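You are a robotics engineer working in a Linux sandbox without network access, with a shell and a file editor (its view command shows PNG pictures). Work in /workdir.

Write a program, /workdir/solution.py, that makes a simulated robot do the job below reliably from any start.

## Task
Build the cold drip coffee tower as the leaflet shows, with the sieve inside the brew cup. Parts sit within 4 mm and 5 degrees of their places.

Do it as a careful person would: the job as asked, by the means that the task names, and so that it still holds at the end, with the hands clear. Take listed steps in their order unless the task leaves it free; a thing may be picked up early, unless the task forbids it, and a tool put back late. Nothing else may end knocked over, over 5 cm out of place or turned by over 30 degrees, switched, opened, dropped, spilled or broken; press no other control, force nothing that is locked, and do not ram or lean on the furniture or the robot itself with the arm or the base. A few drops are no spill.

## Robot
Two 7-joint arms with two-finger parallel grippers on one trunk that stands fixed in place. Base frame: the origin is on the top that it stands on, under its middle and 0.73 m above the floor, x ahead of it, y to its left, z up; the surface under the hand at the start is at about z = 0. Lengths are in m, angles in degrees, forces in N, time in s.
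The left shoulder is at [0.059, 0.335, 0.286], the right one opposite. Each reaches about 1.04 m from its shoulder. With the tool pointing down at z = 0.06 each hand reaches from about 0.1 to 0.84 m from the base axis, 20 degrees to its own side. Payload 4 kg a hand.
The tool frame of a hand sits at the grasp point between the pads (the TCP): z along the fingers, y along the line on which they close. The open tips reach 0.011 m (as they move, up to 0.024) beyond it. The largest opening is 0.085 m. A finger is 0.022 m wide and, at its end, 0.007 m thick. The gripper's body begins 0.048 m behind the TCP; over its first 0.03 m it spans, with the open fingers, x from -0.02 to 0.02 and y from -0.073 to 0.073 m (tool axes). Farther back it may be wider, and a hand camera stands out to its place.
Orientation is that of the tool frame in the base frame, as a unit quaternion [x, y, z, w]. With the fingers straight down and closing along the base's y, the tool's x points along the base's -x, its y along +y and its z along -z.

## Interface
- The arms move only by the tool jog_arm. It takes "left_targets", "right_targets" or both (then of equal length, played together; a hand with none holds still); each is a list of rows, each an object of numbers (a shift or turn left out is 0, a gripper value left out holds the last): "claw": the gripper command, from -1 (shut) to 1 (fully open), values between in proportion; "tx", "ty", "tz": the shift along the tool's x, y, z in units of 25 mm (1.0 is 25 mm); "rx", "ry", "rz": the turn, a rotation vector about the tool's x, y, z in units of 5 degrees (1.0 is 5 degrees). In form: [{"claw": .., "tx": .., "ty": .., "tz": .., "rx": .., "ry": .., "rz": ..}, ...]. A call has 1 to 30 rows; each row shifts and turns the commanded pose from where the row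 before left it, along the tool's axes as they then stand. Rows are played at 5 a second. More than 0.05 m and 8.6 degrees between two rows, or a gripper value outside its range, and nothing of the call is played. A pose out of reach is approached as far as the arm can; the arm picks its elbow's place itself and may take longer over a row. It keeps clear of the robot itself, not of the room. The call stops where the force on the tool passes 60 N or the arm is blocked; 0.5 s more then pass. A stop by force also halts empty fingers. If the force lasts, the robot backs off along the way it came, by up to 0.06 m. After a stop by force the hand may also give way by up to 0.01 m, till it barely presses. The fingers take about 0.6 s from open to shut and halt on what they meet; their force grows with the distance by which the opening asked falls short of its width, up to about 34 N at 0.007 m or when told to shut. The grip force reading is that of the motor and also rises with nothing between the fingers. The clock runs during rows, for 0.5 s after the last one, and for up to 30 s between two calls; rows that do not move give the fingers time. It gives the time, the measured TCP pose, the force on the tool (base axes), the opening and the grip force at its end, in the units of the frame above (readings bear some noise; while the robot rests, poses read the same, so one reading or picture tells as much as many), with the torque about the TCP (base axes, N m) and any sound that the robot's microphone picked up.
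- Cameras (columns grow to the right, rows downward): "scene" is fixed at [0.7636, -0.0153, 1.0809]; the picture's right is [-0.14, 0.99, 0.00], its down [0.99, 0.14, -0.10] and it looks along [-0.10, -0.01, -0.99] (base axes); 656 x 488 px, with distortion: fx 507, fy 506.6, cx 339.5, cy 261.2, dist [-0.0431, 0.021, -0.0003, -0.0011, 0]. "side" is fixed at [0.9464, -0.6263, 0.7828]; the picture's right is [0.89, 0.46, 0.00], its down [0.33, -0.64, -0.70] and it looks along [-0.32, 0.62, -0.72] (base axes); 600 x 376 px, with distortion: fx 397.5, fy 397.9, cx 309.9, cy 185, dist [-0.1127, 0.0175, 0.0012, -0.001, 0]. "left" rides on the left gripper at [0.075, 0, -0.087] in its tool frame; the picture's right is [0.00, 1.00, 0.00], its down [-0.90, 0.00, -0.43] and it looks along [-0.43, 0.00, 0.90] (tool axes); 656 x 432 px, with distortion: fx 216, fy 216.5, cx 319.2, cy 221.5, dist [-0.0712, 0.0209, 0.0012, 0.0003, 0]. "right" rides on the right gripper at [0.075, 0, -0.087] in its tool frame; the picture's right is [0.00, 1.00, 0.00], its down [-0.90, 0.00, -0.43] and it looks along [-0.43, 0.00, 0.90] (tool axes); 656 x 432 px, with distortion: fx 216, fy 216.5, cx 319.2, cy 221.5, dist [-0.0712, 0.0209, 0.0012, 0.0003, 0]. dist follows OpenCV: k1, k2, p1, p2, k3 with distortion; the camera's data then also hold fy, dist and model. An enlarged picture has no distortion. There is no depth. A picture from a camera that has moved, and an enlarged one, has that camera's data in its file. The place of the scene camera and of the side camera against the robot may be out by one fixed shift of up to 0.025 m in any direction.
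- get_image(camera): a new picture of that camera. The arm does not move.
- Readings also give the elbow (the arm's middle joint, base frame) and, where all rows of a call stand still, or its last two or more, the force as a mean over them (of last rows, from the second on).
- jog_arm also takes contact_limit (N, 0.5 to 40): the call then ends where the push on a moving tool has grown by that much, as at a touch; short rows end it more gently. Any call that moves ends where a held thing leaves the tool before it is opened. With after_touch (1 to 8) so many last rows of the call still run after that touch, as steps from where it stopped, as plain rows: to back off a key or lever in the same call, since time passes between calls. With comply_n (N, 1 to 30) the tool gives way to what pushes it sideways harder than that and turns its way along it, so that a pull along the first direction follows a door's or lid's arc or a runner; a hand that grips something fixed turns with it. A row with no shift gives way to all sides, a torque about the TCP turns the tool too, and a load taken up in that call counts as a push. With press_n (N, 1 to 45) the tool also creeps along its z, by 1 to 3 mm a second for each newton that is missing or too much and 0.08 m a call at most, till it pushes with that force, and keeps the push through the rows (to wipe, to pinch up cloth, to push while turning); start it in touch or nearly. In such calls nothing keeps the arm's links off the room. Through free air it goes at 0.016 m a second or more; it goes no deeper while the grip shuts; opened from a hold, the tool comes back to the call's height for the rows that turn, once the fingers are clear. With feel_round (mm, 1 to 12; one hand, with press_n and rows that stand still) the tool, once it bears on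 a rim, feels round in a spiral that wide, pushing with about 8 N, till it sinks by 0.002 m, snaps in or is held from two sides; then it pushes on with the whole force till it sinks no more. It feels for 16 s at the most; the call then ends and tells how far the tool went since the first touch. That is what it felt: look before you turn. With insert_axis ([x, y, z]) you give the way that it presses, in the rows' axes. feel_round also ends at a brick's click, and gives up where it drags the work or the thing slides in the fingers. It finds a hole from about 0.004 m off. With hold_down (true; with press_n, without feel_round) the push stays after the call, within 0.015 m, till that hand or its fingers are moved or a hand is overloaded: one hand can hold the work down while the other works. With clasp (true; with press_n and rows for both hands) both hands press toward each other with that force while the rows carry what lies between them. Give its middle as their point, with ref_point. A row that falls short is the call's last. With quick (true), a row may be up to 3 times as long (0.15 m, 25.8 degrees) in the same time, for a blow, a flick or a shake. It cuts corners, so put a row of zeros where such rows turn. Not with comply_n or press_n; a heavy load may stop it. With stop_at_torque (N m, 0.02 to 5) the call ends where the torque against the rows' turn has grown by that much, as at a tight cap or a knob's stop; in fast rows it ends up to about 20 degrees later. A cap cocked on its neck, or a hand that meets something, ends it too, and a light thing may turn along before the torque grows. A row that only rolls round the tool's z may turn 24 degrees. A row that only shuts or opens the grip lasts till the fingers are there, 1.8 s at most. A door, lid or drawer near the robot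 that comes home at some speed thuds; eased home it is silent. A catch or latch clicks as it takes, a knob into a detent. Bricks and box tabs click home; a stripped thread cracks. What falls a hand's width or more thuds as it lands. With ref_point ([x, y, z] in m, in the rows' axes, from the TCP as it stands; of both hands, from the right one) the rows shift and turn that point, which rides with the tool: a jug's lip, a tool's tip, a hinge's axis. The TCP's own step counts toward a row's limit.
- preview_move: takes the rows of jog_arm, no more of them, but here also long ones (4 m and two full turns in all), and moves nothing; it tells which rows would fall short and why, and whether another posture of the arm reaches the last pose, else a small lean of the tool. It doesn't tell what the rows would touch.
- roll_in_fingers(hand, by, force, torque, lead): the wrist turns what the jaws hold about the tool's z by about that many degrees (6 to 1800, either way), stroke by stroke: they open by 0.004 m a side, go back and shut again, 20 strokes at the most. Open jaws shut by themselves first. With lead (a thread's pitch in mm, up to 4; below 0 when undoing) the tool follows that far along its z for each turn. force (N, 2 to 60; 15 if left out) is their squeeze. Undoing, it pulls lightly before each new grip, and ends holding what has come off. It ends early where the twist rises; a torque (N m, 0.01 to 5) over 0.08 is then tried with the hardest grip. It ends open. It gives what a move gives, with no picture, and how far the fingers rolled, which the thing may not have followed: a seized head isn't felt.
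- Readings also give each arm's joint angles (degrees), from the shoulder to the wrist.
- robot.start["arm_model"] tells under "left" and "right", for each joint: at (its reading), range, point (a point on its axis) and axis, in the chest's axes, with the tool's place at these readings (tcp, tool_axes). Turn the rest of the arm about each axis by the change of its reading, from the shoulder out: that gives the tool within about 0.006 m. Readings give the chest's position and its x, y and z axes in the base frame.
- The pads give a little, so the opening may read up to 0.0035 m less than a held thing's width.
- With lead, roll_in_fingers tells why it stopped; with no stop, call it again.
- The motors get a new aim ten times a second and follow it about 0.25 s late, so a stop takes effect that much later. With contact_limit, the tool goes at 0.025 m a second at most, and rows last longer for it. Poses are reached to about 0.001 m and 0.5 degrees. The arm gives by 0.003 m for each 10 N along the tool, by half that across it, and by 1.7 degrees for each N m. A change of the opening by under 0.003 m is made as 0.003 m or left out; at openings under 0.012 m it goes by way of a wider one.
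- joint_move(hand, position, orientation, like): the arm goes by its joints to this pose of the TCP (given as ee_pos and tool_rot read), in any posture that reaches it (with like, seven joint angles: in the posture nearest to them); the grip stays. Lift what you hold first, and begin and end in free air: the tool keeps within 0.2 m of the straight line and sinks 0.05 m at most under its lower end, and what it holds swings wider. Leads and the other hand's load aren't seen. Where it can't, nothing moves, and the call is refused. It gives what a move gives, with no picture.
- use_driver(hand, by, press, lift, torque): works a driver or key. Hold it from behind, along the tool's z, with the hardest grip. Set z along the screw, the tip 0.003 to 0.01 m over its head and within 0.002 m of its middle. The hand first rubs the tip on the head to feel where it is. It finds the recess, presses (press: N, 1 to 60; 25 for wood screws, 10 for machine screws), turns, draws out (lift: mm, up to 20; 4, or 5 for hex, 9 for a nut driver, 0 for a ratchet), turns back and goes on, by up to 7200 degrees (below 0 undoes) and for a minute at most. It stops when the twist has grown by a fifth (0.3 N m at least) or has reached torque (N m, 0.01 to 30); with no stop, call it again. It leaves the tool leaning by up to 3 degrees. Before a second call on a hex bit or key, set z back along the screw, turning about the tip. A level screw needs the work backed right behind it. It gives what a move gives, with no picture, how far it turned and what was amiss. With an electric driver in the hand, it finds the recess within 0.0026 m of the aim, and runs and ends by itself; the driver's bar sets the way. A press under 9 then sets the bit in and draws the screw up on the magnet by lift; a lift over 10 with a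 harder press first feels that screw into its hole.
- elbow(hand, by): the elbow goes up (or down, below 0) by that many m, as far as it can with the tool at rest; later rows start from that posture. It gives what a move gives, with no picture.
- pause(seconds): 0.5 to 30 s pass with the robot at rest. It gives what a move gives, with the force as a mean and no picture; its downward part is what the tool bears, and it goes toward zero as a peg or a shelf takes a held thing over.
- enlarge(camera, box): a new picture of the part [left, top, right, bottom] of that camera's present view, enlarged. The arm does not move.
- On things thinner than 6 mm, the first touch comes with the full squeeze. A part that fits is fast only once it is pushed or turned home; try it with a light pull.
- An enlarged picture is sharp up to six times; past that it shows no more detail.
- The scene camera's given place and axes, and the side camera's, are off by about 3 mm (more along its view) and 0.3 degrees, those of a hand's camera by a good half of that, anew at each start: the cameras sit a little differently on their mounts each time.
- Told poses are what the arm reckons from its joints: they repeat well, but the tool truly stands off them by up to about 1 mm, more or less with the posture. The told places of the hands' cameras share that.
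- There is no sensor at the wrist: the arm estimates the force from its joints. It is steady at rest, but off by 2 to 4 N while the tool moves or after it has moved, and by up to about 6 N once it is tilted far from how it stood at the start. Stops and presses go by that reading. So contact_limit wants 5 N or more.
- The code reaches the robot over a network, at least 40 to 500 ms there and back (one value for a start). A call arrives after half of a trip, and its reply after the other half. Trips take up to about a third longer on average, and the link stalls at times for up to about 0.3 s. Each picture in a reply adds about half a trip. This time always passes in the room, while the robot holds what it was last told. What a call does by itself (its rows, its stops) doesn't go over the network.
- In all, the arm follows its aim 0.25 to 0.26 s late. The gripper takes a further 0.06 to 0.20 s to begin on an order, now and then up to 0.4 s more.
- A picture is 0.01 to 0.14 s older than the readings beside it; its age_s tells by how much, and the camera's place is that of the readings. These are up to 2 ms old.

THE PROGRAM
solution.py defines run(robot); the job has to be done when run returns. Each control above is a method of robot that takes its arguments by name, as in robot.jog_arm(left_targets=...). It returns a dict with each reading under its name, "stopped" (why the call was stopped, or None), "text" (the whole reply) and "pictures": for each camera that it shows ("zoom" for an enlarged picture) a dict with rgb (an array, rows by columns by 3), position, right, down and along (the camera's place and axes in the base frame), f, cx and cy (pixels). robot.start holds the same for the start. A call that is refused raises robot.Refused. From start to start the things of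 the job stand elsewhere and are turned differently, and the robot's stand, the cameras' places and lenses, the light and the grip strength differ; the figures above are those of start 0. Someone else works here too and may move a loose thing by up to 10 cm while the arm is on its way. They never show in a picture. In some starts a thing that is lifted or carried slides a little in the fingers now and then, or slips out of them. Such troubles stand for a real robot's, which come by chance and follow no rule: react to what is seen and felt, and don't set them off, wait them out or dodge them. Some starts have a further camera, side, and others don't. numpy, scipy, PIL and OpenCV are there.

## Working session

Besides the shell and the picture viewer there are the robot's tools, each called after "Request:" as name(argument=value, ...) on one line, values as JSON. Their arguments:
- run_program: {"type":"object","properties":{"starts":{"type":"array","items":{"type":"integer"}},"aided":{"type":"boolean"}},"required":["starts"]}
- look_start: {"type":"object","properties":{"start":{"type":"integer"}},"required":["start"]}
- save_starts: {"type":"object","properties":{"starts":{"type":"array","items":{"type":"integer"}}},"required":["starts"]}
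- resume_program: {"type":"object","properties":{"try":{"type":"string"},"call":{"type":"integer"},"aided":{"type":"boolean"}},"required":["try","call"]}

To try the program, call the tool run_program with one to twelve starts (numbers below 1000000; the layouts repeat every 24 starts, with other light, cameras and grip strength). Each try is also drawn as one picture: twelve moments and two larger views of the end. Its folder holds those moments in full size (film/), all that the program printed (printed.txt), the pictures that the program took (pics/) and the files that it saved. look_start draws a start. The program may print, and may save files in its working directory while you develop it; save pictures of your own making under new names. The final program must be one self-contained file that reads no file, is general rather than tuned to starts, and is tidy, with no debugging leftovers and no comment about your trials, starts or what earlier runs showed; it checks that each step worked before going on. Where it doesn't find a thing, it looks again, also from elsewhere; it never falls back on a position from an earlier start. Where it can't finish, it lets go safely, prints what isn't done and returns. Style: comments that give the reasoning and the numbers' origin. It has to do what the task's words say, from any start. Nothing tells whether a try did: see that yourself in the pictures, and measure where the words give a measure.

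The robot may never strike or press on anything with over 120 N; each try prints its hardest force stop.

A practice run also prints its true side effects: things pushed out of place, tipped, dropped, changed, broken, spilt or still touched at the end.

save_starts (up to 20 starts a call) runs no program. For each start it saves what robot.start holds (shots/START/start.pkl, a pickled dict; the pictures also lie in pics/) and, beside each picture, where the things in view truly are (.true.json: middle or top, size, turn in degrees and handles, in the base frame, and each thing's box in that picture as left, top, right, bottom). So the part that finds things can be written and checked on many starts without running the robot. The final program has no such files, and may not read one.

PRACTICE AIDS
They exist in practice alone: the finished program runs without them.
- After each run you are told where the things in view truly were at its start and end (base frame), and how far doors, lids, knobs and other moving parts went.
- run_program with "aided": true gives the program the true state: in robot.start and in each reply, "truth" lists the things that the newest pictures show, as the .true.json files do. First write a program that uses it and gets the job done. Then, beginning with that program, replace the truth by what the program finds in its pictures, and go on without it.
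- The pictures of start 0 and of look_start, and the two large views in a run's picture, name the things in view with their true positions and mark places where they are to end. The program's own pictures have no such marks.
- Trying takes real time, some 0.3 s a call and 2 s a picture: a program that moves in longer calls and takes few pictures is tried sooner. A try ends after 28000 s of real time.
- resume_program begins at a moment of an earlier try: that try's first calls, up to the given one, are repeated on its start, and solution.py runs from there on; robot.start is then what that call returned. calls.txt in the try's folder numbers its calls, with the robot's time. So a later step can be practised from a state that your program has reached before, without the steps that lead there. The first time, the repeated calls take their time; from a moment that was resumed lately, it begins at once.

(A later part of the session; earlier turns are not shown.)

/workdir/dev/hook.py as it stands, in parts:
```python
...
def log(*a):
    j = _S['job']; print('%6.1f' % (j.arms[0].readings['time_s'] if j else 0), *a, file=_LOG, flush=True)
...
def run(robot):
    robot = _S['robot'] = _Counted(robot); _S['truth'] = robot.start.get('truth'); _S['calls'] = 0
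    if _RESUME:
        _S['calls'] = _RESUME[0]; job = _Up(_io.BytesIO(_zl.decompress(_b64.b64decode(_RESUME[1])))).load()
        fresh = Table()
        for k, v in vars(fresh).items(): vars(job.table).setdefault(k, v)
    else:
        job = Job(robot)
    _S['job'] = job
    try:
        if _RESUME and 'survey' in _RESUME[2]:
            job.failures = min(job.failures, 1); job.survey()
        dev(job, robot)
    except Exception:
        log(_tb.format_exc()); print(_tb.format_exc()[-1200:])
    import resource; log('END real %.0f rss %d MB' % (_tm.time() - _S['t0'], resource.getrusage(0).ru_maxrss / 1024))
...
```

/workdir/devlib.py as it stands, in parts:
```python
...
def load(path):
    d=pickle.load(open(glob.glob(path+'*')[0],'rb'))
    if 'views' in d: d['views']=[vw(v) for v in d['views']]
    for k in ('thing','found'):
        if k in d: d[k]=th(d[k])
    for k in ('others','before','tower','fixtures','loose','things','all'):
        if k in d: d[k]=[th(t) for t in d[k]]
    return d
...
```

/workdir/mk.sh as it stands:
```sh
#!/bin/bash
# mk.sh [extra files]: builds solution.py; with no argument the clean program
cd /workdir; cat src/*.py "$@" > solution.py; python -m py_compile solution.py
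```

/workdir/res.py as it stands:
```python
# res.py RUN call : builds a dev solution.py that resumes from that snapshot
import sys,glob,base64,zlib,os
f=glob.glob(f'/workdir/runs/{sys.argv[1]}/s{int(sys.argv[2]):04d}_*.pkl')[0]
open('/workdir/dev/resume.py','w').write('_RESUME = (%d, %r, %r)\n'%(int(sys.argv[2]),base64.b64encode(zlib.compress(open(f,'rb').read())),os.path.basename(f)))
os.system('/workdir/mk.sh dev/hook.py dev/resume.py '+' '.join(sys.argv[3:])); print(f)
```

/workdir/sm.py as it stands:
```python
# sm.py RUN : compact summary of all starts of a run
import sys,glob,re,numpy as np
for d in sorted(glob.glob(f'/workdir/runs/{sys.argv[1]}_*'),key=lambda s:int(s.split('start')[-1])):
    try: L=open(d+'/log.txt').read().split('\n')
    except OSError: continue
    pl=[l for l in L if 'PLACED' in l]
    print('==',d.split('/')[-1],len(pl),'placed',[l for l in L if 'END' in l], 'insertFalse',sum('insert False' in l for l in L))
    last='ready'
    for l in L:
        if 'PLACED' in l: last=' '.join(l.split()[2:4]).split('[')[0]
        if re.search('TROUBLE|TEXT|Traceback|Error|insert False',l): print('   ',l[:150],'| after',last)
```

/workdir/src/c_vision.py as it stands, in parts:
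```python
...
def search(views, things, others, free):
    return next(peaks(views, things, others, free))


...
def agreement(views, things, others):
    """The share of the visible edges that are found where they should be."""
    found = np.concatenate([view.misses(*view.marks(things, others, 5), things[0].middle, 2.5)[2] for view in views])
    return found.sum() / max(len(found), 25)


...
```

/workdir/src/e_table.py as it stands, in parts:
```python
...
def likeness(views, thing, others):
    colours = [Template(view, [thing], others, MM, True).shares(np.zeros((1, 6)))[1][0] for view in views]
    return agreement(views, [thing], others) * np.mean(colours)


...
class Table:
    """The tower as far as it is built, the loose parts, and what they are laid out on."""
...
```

```bash
cd /workdir && python sm.py 024; for s in 52 100 59 83 72 96; do grep -E "^ *[0-9.]+     reservoir|locate d00[3-5]" runs/024_start$s/log.txt | head -4| cut -c1-150; done; grep -A3 "AUDIT begins" runs/024_start52/log.txt | cut -c1-200
python - <<'E'
s=open('/workdir/dev/hook.py').read()
s=s.replace("        fresh = Table()\n","        fresh = Table()\n        if 'tower' in vars(job.table): job.table.seated = dict(enumerate(vars(job.table).pop('tower')))\n")
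open('/workdir/dev/hook.py','w').write(s)
E
python res.py 023_start59 615
```

```text
== 024_start52 1 placed [' 216.0 END real 294 rss 447 MB'] insertFalse 0
== 024_start59 1 placed [' 291.9 END real 399 rss 449 MB'] insertFalse 0
== 024_start72 1 placed [' 249.6 END real 337 rss 439 MB'] insertFalse 0
== 024_start83 1 placed [' 285.7 END real 390 rss 447 MB'] insertFalse 0
== 024_start96 1 placed [' 203.7 END real 272 rss 447 MB'] insertFalse 0
== 024_start100 1 placed [' 244.6 END real 335 rss 448 MB'] insertFalse 0
  72.2     reservoir [493.8 208.3  20.1] tilt 58.7 0.70 credit [1.]
  95.8   locate d003 reservoir [493.1 209.6  19.2] tilt 58.3 moved [ 0. -0. -0.] 0.0deg agr [0.8  0.74] shifts [0. 0. 0.] [0. 0. 0.] 0.3s
 102.4   locate d004 reservoir [493.  209.4  19.2] tilt 58.3 moved [-0.11 -0.28  0.01] 0.0deg agr [0.83] shifts [0. 0. 0.] 0.0s
 120.8   locate d005 reservoir [481.3 236.9  54.1] tilt 0.1 moved [ 0.14 -0.27 -0.67] 0.4deg agr [0.71 0.6 ] shifts [0. 0. 0.] [0. 0. 0.] 0.4s
  78.2     reservoir [493.7 209.2  19.8] tilt 59.1 0.65 credit [1.]
 105.2   locate d003 reservoir [491.9 211.4  18.5] tilt 58.2 moved [ 0. -0.  0.] 0.0deg agr [0.7  0.71] shifts [0. 0. 0.] [0. 0. 0.] 0.3s
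 112.8   locate d004 reservoir [492.1 211.   18.7] tilt 58.2 moved [ 0.12 -0.43  0.24] 0.0deg agr [0.8] shifts [0. 0. 0.] 0.0s
 135.0   locate d005 reservoir [480.8 237.6  55.6] tilt 0.6 moved [ 0.44 -0.17  0.54] 0.4deg agr [0.81 0.69] shifts [0. 0. 0.] [0. 0. 0.] 0.4s
  72.8     reservoir [531.8 203.7  38.7] tilt 90.0 0.61 credit [1.]
  91.9   locate d003 reservoir [531.9 204.1  38.8] tilt 90.1 moved [-0.  0. -0.] 0.0deg agr [0.58 0.63] shifts [0. 0. 0.] [0. 0. 0.] 0.4s
 104.5   locate d004 reservoir [532.9 203.6  38.7] tilt 89.9 moved [0. 0. 0.] 0.0deg agr [0.66 0.6 ] shifts [0. 0. 0.] [0. 0. 0.] 0.3s
 109.0   locate d005 reservoir [532.7 203.6  38.8] tilt 89.9 moved [-0.2  -0.01  0.09] 0.0deg agr [0.6] shifts [0. 0. 0.] 0.1s
  69.4     reservoir [532.4 202.7  38. ] tilt 90.0 0.68 credit [1.]
  88.9   locate d003 reservoir [531.6 203.5  37.2] tilt 90.0 moved [-0.04  0.02 -0.15] 0.1deg agr [0.58 0.62] shifts [0. 0. 0.] [0. 0. 0.] 0.3s
 101.4   locate d004 reservoir [532.2 203.3  37.7] tilt 90.0 moved [ 0.   -0.    0.01] 0.0deg agr [0.59 0.59] shifts [0. 0. 0.] [0. 0. 0.] 0.3s
 105.9   locate d005 reservoir [532.1 203.3  38.2] tilt 90.0 moved [-0.12  0.08  0.46] 0.0deg agr [0.63] shifts [0. 0. 0.] 0.1s
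  80.5     reservoir [526.8 117.3  32.4] tilt 80.7 0.72 credit [1.]
 104.9   locate d003 reservoir [525.6 119.4  32.9] tilt 81.2 moved [ 0. -0.  0.] 0.0deg agr [0.69 0.6 ] shifts [0. 0. 0.] [0. 0. 0.] 0.3s
 113.2   locate d004 reservoir [525.6 119.2  33. ] tilt 81.2 moved [-0.02 -0.2   0.08] 0.0deg agr [0.56] shifts [0. 0. 0.] 0.1s
 136.6   locate d005 reservoir [482.2 138.4  54.3] tilt 0.8 moved [-0.08 -0.77  0.06] 0.3deg agr [0.57 0.55] shifts [0. 0. 0.] [0. 0. 0.] 0.4s
  68.2     reservoir [528.1 117.4  32.9] tilt 79.5 0.69 credit [1.]
  90.7   locate d003 reservoir [525.5 118.8  33.3] tilt 81.1 moved [ 0. -0. -0.] 0.0deg agr [0.69 0.62] shifts [0. 0. 0.] [0. 0. 0.] 0.4s
  96.3   locate d004 reservoir [525.1 118.6  33.8] tilt 81.1 moved [-0.37 -0.21  0.46] 0.0deg agr [0.61] shifts [0. 0. 0.] 0.1s
 118.2   locate d005 reservoir [480.8 138.8  56. ] tilt 0.2 moved [ 0.24 -0.06 -0.12] 0.5deg agr [0.5  0.73] shifts [0. 0. 0.] [0. 0. 0.] 0.5s
 197.8 AUDIT begins
 212.1   locate d015 carafe [550.3  75.   28.1] tilt 0.2 moved [-0.03  0.17  0.05] 0.2deg agr [0.8  0.77] shifts [-0.29  0.28  0.34] [ 0.39  0.46 -0.58] 0.1s
 212.1 AUDIT ok
 216.0 END real 294 rss 447 MB
/workdir/runs/023_start59/s0615_step14.pkl
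```

Request:
resume_program(try="023_start59", call=615, aided=true)

```text
start 59: the program ran to its end; ended at 1343 s after 130 calls; force stops 0; side effects: none; picture: runs/025_start59/film.png
truly, at the start (base frame, m): long post middle [0.695, -0.175, 0.085], turned 90.0 degrees; short post middle [0.695, 0.325, 0.058], turned 90.0 degrees; long post middle [0.695, -0.235, 0.085], turned 90.0 degrees; short post middle [0.695, 0.385, 0.058], turned 90.0 degrees; long post middle [0.695, -0.295, 0.085], turned 90.0 degrees; short post middle [0.695, 0.445, 0.058], turned 90.0 degrees; wooden ring middle [0.525, -0.245, 0.023], turned 90.0 degrees; wooden ring middle [0.525, 0.395, 0.023], turned 90.0 degrees; small carafe middle [0.484, -0.116, 0.049], turned -99.0 degrees; steel brew cup middle [0.617, -0.114, 0.038], turned 4.0 degrees; coffee sieve middle [0.712, -0.127, 0.03], turned -95.0 degrees; white drip dish middle [0.624, 0.231, 0.019], turned -168.0 degrees; blue water reservoir middle [0.578, 0.182, 0.037], turned -116.0 degrees; reservoir lid middle [0.71, 0.261, 0.018], turned 0.0 degrees; brass valve rod middle [0.704, 0.126, 0.057], turned 90.0 degrees; coffee tower leaflet middle [0.236, -0.038, 0.133], turned 76.0 degrees
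truly, at the end (base frame, m): long post middle [0.58, 0.023, 0.09], turned 90.0 degrees; short post middle [0.373, 0.019, 0.014], turned -33.0 degrees; long post middle [0.58, 0.127, 0.09], turned 148.0 degrees; short post middle [0.491, 0.188, 0.019], turned 129.0 degrees; long post middle [0.49, 0.075, 0.09], turned 135.0 degrees; short post middle [0.595, -0.051, 0.019], turned 91.0 degrees; wooden ring middle [0.408, -0.071, 0.011], turned -50.0 degrees; wooden ring middle [0.55, 0.075, 0.148], turned -30.0 degrees; small carafe middle [0.55, 0.074, 0.069], turned -99.0 degrees; steel brew cup middle [0.549, 0.075, 0.15], turned 33.0 degrees; coffee sieve middle [0.549, 0.075, 0.146], turned 22.0 degrees; white drip dish middle [0.549, 0.075, 0.184], turned 178.0 degrees; blue water reservoir middle [0.728, 0.072, 0.038], turned 61.0 degrees; reservoir lid middle [0.551, 0.147, 0.162], turned -21.0 degrees; brass valve rod middle [0.395, 0.148, 0.011], turned 63.0 degrees
Trouble: something was heard to fall.
Trouble: parts have come off the tower.
Trouble: the lid has been moved.
Trouble: there is no way to take the short post.
Trouble: the short post is not where it was seen.
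Trouble: the short post is not where it was seen.
Trouble: the short post cannot be taken as it seems to lie.
Trouble: the right arm has no clear way to [0.55 0.23 0.18].
Not in place: short post, short post, ring, lid, rod.
```

```bash
cd /workdir && cut -c1-175 runs/025_start59/log.txt | grep -v "grip\|SNAP" | head -110
```

```text
 979.2 CHOOSE ('left', 'rod [705.3 125.2   8.6] tilt 0.0', 'tilt 15', array([  2.44,   0.  , 112.12]), 'slack', 0.008, 'cost 3.39') 1.7s
 985.2       TRUTH short post [374.  18.  16.] tilt 98
 985.2       TRUTH short post [491. 188.  19.] tilt 90
 985.2       TRUTH short post [595. -51.  19.] tilt 90
 985.2       TRUTH wooden ring [408. -71.  11.] tilt 175
 985.2       TRUTH blue water reservoir [728.  72.  38.] tilt 91
 985.2       TRUTH reservoir lid [551. 147. 162.] tilt 0
 989.1     move left [0.69 0.22 0.35] err 2.1 mm 0.28 deg j [ 12  42  23  40 -29  93  61] pred [-27  92  60] strain 0.67
 995.3   locate d001 rod [705.1 125.3   9.8] tilt 0.9 moved [-1.01  0.21  1.18] 0.9deg agr [0.76 0.76] shifts [0. 0. 0.] [0. 0. 0.] 0.3s
 999.9   locate d002 rod [704.9 125.4   7. ] tilt 0.9 moved [-0.14  0.06 -2.76] 0.0deg agr [0.8] shifts [0. 0. 0.] 0.0s
1003.2   feel left left 0.8 F [1.3 1.8 0.3] j [ 22  52  20  64 -32  59  65] 
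1025.3       TRUTH coffee tower leaflet [236. -38. 133.] tilt 0
1026.1   locate d003 rod [549.2  72.1 363.8] tilt 0.9 moved [ 0.28 -0.8  -0.88] 1.0deg agr [0.78 0.88] shifts [ 0.04 -0.14 -0.13] [-0.33 -0.63  0.25] 0.3s
1029.6   locate d004 rod [548.7  74.8 340.6] tilt 0.3 moved [-0.3  -0.4  -0.01] 0.2deg agr [0.8  0.89] shifts [-0.19 -0.14 -0.23] [ 0.15  0.03 -0.19] 0.2s
1043.9   feel left left 1.9 F [ 0.5  1.7 -0.2] j [ 48  24  35  70 -17  76  15] 
1043.9   locate d005 rod [548.4  75.7 255.3] tilt 0.4 moved [-0.37  0.13  0.03] 0.2deg agr [0.73 0.86] shifts [0.03 0.   0.41] [ 0.   -0.15 -0.03] 0.2s
1043.9   insert True miss 2.0
1047.3       TRUTH brass valve rod [544.  78. 232.] tilt 5
1049.7 TROUBLE something was heard to fall
1049.7       TRUTH brass valve rod [395. 148.  11.] tilt 80
1060.4   confirm - [('rod', 0.05)]  []
1060.4 AUDIT begins
1071.6   locate d006 lid [549.2  73.2 315.6] tilt 0.1 moved [-0.25 -1.61  0.  ] 0.1deg agr [0.31 0.44] shifts [-0.18 -0.39  0.28] [-0.3   0.21  0.32] 0.1s
1071.6   locate d007 reservoir [549.1  73.6 218.6] tilt 1.1 moved [ 0.36 -0.33 -0.02] 1.1deg agr [0.41 0.58] shifts [-0.18 -0.39  0.28] [-0.3   0.21  0.32] 0.1s
1071.6   locate d008 ring [550.   73.8 238.8] tilt 0.4 moved [ 1.   -1.01  0.19] 0.4deg agr [0.3  0.44] shifts [-0.18 -0.39  0.28] [-0.3   0.21  0.32] 0.1s
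1071.6   locate d009 short post [489.6  78.7 154.3] tilt 1.8 moved [2.54 2.43 0.66] 1.8deg agr [0.31 0.6 ] shifts [-0.18 -0.39  0.28] [-0.3   0.21  0.32] 0.1s
1071.6   locate d010 short post [581.8 124.6 154. ] tilt 1.4 moved [ 0.2 -0.1  0.4] 1.4deg agr [0.32 0.42] shifts [-0.18 -0.39  0.28] [-0.3   0.21  0.32] 0.1s
1071.6   locate d011 short post [579.7  20.2 154. ] tilt 0.4 moved [ 0.85 -2.03  0.42] 0.4deg agr [0.24 0.36] shifts [-0.18 -0.39  0.28] [-0.3   0.21  0.32] 0.1s
1071.6   locate d012 dish [548.6  74.4 174.4] tilt 0.8 moved [-0.88 -0.47 -0.26] 0.8deg agr [0.71 0.74] shifts [-0.18 -0.39  0.28] [-0.3   0.21  0.32] 0.1s
1071.6   locate d013 cup [548.8  74.3 121.3] tilt 0.2 moved [-0.39 -0.19 -0.36] 0.2deg agr [0.61 0.91] shifts [-0.18 -0.39  0.28] [-0.3   0.21  0.32] 0.1s
1071.6   locate d014 ring [549.7  74.5 144.3] tilt 0.1 moved [ 0.02 -0.04 -0.34] 0.1deg agr [0.73 0.87] shifts [-0.18 -0.39  0.28] [-0.3   0.21  0.32] 0.1s
1071.6   locate d015 long post [490.5  74.5  15.2] tilt 1.2 moved [ 0.22 -0.28  0.55] 1.2deg agr [0.6  0.68] shifts [-0.18 -0.39  0.28] [-0.3   0.21  0.32] 0.1s
1071.6   locate d016 long post [579.6 126.1  14.7] tilt 0.7 moved [-0.32 -0.51  0.12] 0.7deg agr [0.64 0.74] shifts [-0.18 -0.39  0.28] [-0.3   0.21  0.32] 0.1s
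1071.6   locate d017 long post [578.7  23.9  14.3] tilt 0.5 moved [ 0.19  1.65 -0.34] 0.5deg agr [0.24 0.77] shifts [-0.18 -0.39  0.28] [-0.3   0.21  0.32] 0.1s
1071.6   locate d018 carafe [548.9  73.9  28.8] tilt 0.4 moved [0.18 0.37 0.16] 0.4deg agr [0.75 0.82] shifts [-0.18 -0.39  0.28] [-0.3   0.21  0.32] 0.1s
1071.6 TROUBLE parts have come off the tower
1077.2     move right [ 0.42 -0.52  0.34] err 2.5 mm 0.26 deg j [-4 14 31 86 -7 82 65] pred [  6  82 -64] strain 0.00
1077.2   confirm d019 [('rod', 0.06)] ABSENT ['rod']
1077.2 changes d020
1077.2 gather d021 3.9s missing ['ring', 'lid', 'short post', 'short post']
1077.2     rod [453.6 143.4   9.2] tilt 0.0 0.67 credit [1.]
1077.2 gather d022 53.7s missing []
1077.2     ring [414.8 -64.3  23.7] tilt 7.3 0.78 credit [0.91]
1077.2     lid [589.7 -55.4  42.7] tilt 105.9 0.82 credit [1.]
1077.2     short post [528.9 218.3  19.6] tilt 90.0 0.78 credit [0.93]
1077.2     short post [605.7 -22.6 113.8] tilt 151.7 0.56 credit [1.]
1077.2 CHOOSE ('right', 'short post [605.7 -22.6 113.8] tilt 151.7', 'tilt 90', array([ 9.24,  0.  , 19.  ]), 'slack', 0.008, 'cost 7.89') 3.1s
1118.4   locate d023 short post [634.5 -25.2 111.9] tilt 165.6 moved [ 0.    0.25 -0.04] 0.4deg agr [0.45 0.51] shifts [0. 0. 0.] [0. 0. 0.] 0.2s
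1118.4   confirm d024 [('lid', 0.21)] ABSENT ['lid']
1118.4 TROUBLE the lid has been moved
1125.8   confirm d025 [('rod', 0.64), ('ring', 0.77), ('short post', 0.78), ('short post', 0.26)] ABSENT ['short post']
1125.8 changes d026
1125.8 gather d027 1.2s missing ['lid', 'short post']
1125.8 gather d028 36.8s missing []
1125.8     lid [592.5 -37.7  35.7] tilt 74.8 0.84 credit [1.]
1125.8     short post [605.6 -22.5 113.9] tilt 151.6 0.55 credit [1.]
1125.8 CHOOSE ('right', 'short post [605.6 -22.5 113.9] tilt 151.6', 'tilt 90', array([ 9.24,  0.  , 19.  ]), 'slack', 0.008, 'cost 7.89') 3.2s
1164.6   locate d029 short post [613.1  -5.7  24.2] tilt 5.0 moved [-0.07  0.19 -0.01] 0.3deg agr [0.62 0.53] shifts [0. 0. 0.] [0. 0. 0.] 0.2s
1164.6 CHOOSE ('right', 'short post [613.1  -5.7  24.2] tilt 5.0', 'tilt 22', array([-3.46,  0.  , 51.56]), 'slack', 0.008, 'cost 1.57') 0.8s
1173.5   locate d030 short post [603.4  10.4  30. ] tilt 4.9 moved [-10.    16.17   5.84] 0.4deg agr [0.41 0.4 ] shifts [0. 0. 0.] [0. 0. 0.] 0.2s
1173.5 CHOOSE None 2.8s
1173.5 TROUBLE there is no way to take the short post
1182.0     move right [ 0.42 -0.52  0.34] err 2.1 mm 0.36 deg j [-3 14 33 86 -8 82 66] pred [  7  82 -65] strain 0.00
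1182.0   confirm d031 [('rod', 0.63), ('ring', 0.78), ('short post', 0.78), ('lid', 0.82), ('short post', 0.06)] ABSENT ['short post']
1182.0 gather d032 0.5s missing ['short post']
1182.0 gather d033 25.5s missing []
1182.0     short post [604.8 -22.9 111.7] tilt 151.3 0.56 credit [1.]
1182.0 CHOOSE ('right', 'short post [604.8 -22.9 111.7] tilt 151.3', 'tilt 90', array([ 9.24,  0.  , 19.  ]), 'slack', 0.008, 'cost 7.89') 3.0s
1217.6     move right [ 0.56 -0.12  0.15] err 2.7 mm 0.19 deg j [  3  62  20  80 -74  98 -12] pred [73 97 13] strain 0.10
1219.6   locate d034 short post [614.   -1.6  23.4] tilt 2.4 moved [-0.06  0.22 -0.01] 0.1deg agr [0.62 0.59] shifts [0. 0. 0.] [0. 0. 0.] 0.2s
1219.6 CHOOSE ('right', 'short post [614.   -1.6  23.4] tilt 2.4', 'tilt 22', array([-3.46,  0.  , 51.56]), 'slack', 0.008, 'cost 1.57') 0.6s
1228.4   locate d035 short post [603.4  17.5  25. ] tilt 2.6 moved [-10.63  19.18   1.57] 0.2deg agr [0.49 0.4 ] shifts [0. 0. 0.] [0. 0. 0.] 0.2s
1228.4 TROUBLE the short post is not where it was seen
1233.0     move right [ 0.42 -0.52  0.34] err 2.2 mm 0.37 deg j [  3  15  41  86 -10  83  69] pred [  9  83 -67] strain 0.00
1233.0   confirm - [('rod', 0.63), ('ring', 0.77), ('short post', 0.78), ('lid', 0.82)]  []
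1233.0 changes d036
1233.0 gather d037 0.5s missing ['short post']
1233.0 gather d038 25.2s missing []
1233.0     short post [605.4 -23.1 112.3] tilt 151.6 0.55 credit [1.]
1233.0 CHOOSE ('right', 'short post [605.4 -23.1 112.3] tilt 151.6', 'tilt 90', array([ 9.24,  0.  , 19.  ]), 'slack', 0.004, 'cost 9.39') 3.1s
1270.9   locate d039 short post [622.1 -26.6  34.7] tilt 2.3 moved [-0.01 -0.06 -0.02] 0.1deg agr [0.41 0.61] shifts [0. 0. 0.] [0. 0. 0.] 0.2s
1270.9 TROUBLE the short post is not where it was seen
1276.6     move right [ 0.42 -0.52  0.34] err 3.8 mm 0.38 deg j [  5  15  44  87 -10  82  69] pred [ 10  82 -67] strain 0.00
1276.6   confirm - [('rod', 0.63), ('ring', 0.77), ('short post', 0.77), ('lid', 0.82)]  []
1276.6 changes d040
1276.6 gather d041 0.6s missing ['short post']
1276.6 gather d042 27.2s missing []
1276.6     short post [386.4  14.2  19.6] tilt 90.0 0.58 credit [0.89]
1276.6 CHOOSE None 3.2s
1313.3   locate d043 short post [529.  218.5  13.3] tilt 86.6 moved [-0.12 -0.09 -0.51] 0.7deg agr [0.81 0.83] shifts [0. 0. 0.] [0. 0. 0.] 0.2s
1313.3 CHOOSE None 3.3s
1313.3 CHOOSE ('left', 'short post [550.8 207.2   8.6] tilt 0.0', 'tilt 0', array([ 0.  ,  0.  , 83.74]), 'slack', 0.008, 'cost 0.98') 0.7s
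1313.3 CHOOSE None 1.7s
1313.3 CHOOSE None 1.7s
1313.3 CHOOSE ('left', 'short post [605.8 212.2  19.6] tilt 90.0', 'tilt 60', array([21.  ,  0.  , 71.62]), 'slack', 0.008, 'cost 8.77') 1.7s
1313.3 CHOOSE None 1.6s
1313.3 CHOOSE None 1.8s
1313.3 CHOOSE ('left', 'short post [570.8 197.7  19.6] tilt 90.0', 'tilt 60', array([21.  ,  0.  , 71.62]), 'slack', 0.008, 'cost 8.77') 1.7s
1313.3 CHOOSE None 1.6s
1313.3 CHOOSE None 1.8s
1313.3 CHOOSE None 3.2s
1313.3 TROUBLE the short post cannot be taken as it seems to lie
1338.8   confirm - [('rod', 0.63), ('ring', 0.78), ('lid', 0.82), ('short post', 0.58)]  []
1338.8 changes d044
1338.8 gather d045 0.5s missing []
1338.8     short post [522.7 213.5   8.6] tilt 0.0 0.47 credit [1.]
1338.8 CHOOSE ('right', 'short post [522.7 213.5   8.6] tilt 0.0', 'tilt 30', array([-4.62,  0.  , 75.  ]), 'slack', 0.008, 'cost 1.16') 1.1s
1343.0 TROUBLE the right arm has no clear way to [0.55 0.23 0.18]
1343.0 END real 1791 rss 313 MB
```

```bash
cd /workdir && cat > t33.py <<'E'
from devlib import *
import re,collections
S=collections.defaultdict(list)
for f in glob.glob('/workdir/runs/023*/log.txt')+glob.glob('/workdir/runs/01[789]*/log.txt'):
    L=open(f).read().split('\n')
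    for i,l in enumerate(L):
        if 'PLACED' in l and 'locate' in L[i-1]:
            n=re.search(r'locate (\w+)',L[i-1]).group(1); d=load(f[:-7]+n); t=d['found']
            S[t.shape.name].append((round(float(likeness(d['views'],t,d['others'])),2),round(float(agreement(d['views'],[t],d['others'])),2),f.split('/')[-2]))
for k,v in S.items():
    v.sort(); print(k,len(v),v[:4],'median',v[len(v)//2][:2])
for n in range(6,19):
    d=load('runs/025_start59/d%03d'%n); t=d['found']; print(t.shape.name,'%.2f %.2f'%(likeness(d['views'],t,d['others']),agreement(d['views'],[t],d['others'])),end='; ')
E
python t33.py
```

```text
carafe 21 [(0.76, 0.76, '019_start20'), (0.77, 0.78, '023_start37'), (0.78, 0.78, '017_start11'), (0.78, 0.78, '023_start81')] median (0.81, 0.81)
long post 63 [(0.55, 0.62, '023_start37'), (0.64, 0.68, '019_start20'), (0.64, 0.7, '017_start9'), (0.64, 0.73, '023_start81')] median (0.76, 0.78)
ring 42 [(0.77, 0.77, '023_start36'), (0.8, 0.8, '017_start11'), (0.81, 0.81, '017_start9'), (0.81, 0.81, '023_start37')] median (0.87, 0.87)
cup 21 [(0.57, 0.81, '017_start11'), (0.59, 0.84, '023_start37'), (0.59, 0.86, '019_start25'), (0.61, 0.83, '023_start59')] median (0.67, 0.81)
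sieve 21 [(0.43, 0.43, '023_start59'), (0.67, 0.72, '017_start11'), (0.7, 0.77, '017_start0'), (0.7, 0.78, '023_start81')] median (0.76, 0.76)
dish 21 [(0.65, 0.79, '023_start81'), (0.69, 0.78, '017_start11'), (0.69, 0.79, '019_start20'), (0.7, 0.78, '017_start0')] median (0.72, 0.81)
short post 63 [(0.63, 0.64, '023_start37'), (0.65, 0.7, '017_start11'), (0.67, 0.71, '017_start14'), (0.68, 0.69, '017_start11')] median (0.74, 0.78)
reservoir 21 [(0.51, 0.57, '023_start59'), (0.61, 0.71, '023_start37'), (0.63, 0.74, '019_start25'), (0.64, 0.67, '023_start36')] median (0.7, 0.73)
lid 21 [(0.12, 0.37, '023_start59'), (0.77, 0.89, '023_start36'), (0.81, 0.85, '017_start10'), (0.81, 0.86, '018_start16')] median (0.86, 0.88)
rod 21 [(0.25, 0.36, '023_start59'), (0.6, 0.63, '017_start11'), (0.61, 0.62, '019_start20'), (0.61, 0.62, '023_start81')] median (0.65, 0.67)
lid 0.15 0.38; reservoir 0.15 0.49; ring 0.24 0.37; short post 0.24 0.51; short post 0.26 0.37; short post 0.21 0.31; dish 0.72 0.72; cup 0.48 0.75; ring 0.70 0.80; long post 0.49 0.63; long post 0.61 0.68; long post 0.73 0.75; carafe 0.78 0.78; 
```

```bash
cd /workdir && ls && wc -l src/*.py && cat mk.sh && cat src/a_head.py
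```

```text
__pycache__
bench.py
cal9.pkl
dev
devlib.py
drift.py
e1.py
ed.py
fitm.py
meas1.py
mk.sh
mont.py
old
pics
res.py
runs
shots
showpk.py
sl.py
sm.py
solution.py
src
start0
sum.py
sum2.py
sz.py
t1.py
t10.py
t11.py
t12.py
t13.py
t14.py
t15.py
t16.py
t17.py
t18.py
t19.py
t2.py
t20.py
t21.py
t22.py
t23.py
t24.py
t25.py
t26.py
t27.py
t28.py
t29.py
t3.py
t30.py
t31.py
t32.py
t33.py
t4.py
t5.py
t6.py
t7.py
t8.py
t9.py
  123 src/a_head.py
  191 src/b_shapes.py
  399 src/c_vision.py
  194 src/d_arm.py
  218 src/e_table.py
  196 src/f_plan.py
  528 src/g_job.py
 1849 total
#!/bin/bash
# mk.sh [extra files]: builds solution.py; with no argument the clean program
cd /workdir; cat src/*.py "$@" > solution.py; python -m py_compile solution.py
"""Builds the cold drip coffee tower."""
import contextlib
import functools
import itertools

import cv2
import numpy as np
from scipy.spatial.transform import Rotation

MM = 0.001
DEG = np.pi / 180
UP = np.array([0.0, 0.0, 1.0])
HANDS = ("left", "right")


class Trouble(Exception):
    """A step did not work."""


class Upset(Trouble):
    """Something has happened that may have harmed the tower."""


class Lost(Trouble):
    """A thing is no longer where it was thought to be."""

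    def __init__(self, thing, why):
        super().__init__(f"the {thing.shape.name} {why}")
        self.thing = thing


# ---------------------------------------------------------------- geometry

def norm(v):
    return np.linalg.norm(v, axis=-1)


def dot(a, b):
    return np.sum(a * b, -1)


def unit(v):
    v = np.asarray(v, float)
    return v / np.maximum(norm(v), 1e-12)[..., None]


def turn(vector):
    """The matrix of a rotation vector (radians)."""
    return Rotation.from_rotvec(vector).as_matrix()


def turn_between(a, b):
    """The rotation vector, in the axes of a, that takes orientation a to b."""
    return Rotation.from_matrix(np.swapaxes(a, -1, -2) @ b).as_rotvec()


def angle(a, b):
    return np.arccos(np.clip(dot(unit(a), unit(b)), -1, 1))


def swing(a, b):
    """The shortest rotation vector that takes direction a to b."""
    return unit(np.cross(a, b)) * angle(a, b)


def frame_on(axis, hint=(1.0, 0.0, 0.0)):
    """A frame with its z along axis and its x as near to hint as it can be."""
    z = unit(axis)
    x = np.asarray(hint, float) - z * (z @ hint)
    x = unit(x if norm(x) > 1e-3 else np.cross(z, (0.3, 0.9, 0.1)))
    return np.stack([x, np.cross(z, x), z], 1)


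def around(count, start=0.0):
    """So many unit vectors evenly round the z axis."""
    t = start + np.arange(count) * 2 * np.pi / count
    return np.stack([np.cos(t), np.sin(t), 0 * t], 1)


class Pose:
    """A place p and an orientation R, or a whole stack of them; a * b is b as seen from a's parent."""

    def __init__(self, p, R=np.eye(3)):
        p, R = np.array(p, float), np.array(R, float)
        stack = np.broadcast_shapes(p.shape[:-1], R.shape[:-2])
        self.p, self.R = np.broadcast_to(p, stack + (3,)), np.broadcast_to(R, stack + (3, 3))

    def __mul__(self, other):
        return Pose(self.p + np.einsum("...ij,...j->...i", self.R, other.p), self.R @ other.R)

    def __getitem__(self, index):
        return Pose(self.p[index], self.R[index])

    @property
    def axis(self):
        return self.R[..., 2]

    def inverse(self):
        return Pose(-self.R.T @ self.p, self.R.T)

    def at(self, local):
        return np.asarray(local) @ np.swapaxes(self.R, -1, -2) + (self.p if self.p.ndim == 1 else self.p[:, None])

    def local(self, points):
        return (np.asarray(points) - self.p) @ self.R

    def shifted(self, by):
        return Pose(self.p + by, self.R)

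    def raised_to(self, z):
        return self.shifted(UP * (z - self.p[2]))

    def twisted(self, twist, about):
        """Turned about that point by the rotation vector twist[3:], then shifted by twist[:3]."""
        R = turn(twist[3:])
        return Pose(about + R @ (self.p - about) + twist[:3], R @ self.R)


def spins(count):
    """So many turns evenly round the z axis."""
    return Pose(np.zeros(3), turn(np.outer(np.arange(count) * 2 * np.pi / count, UP)))
```

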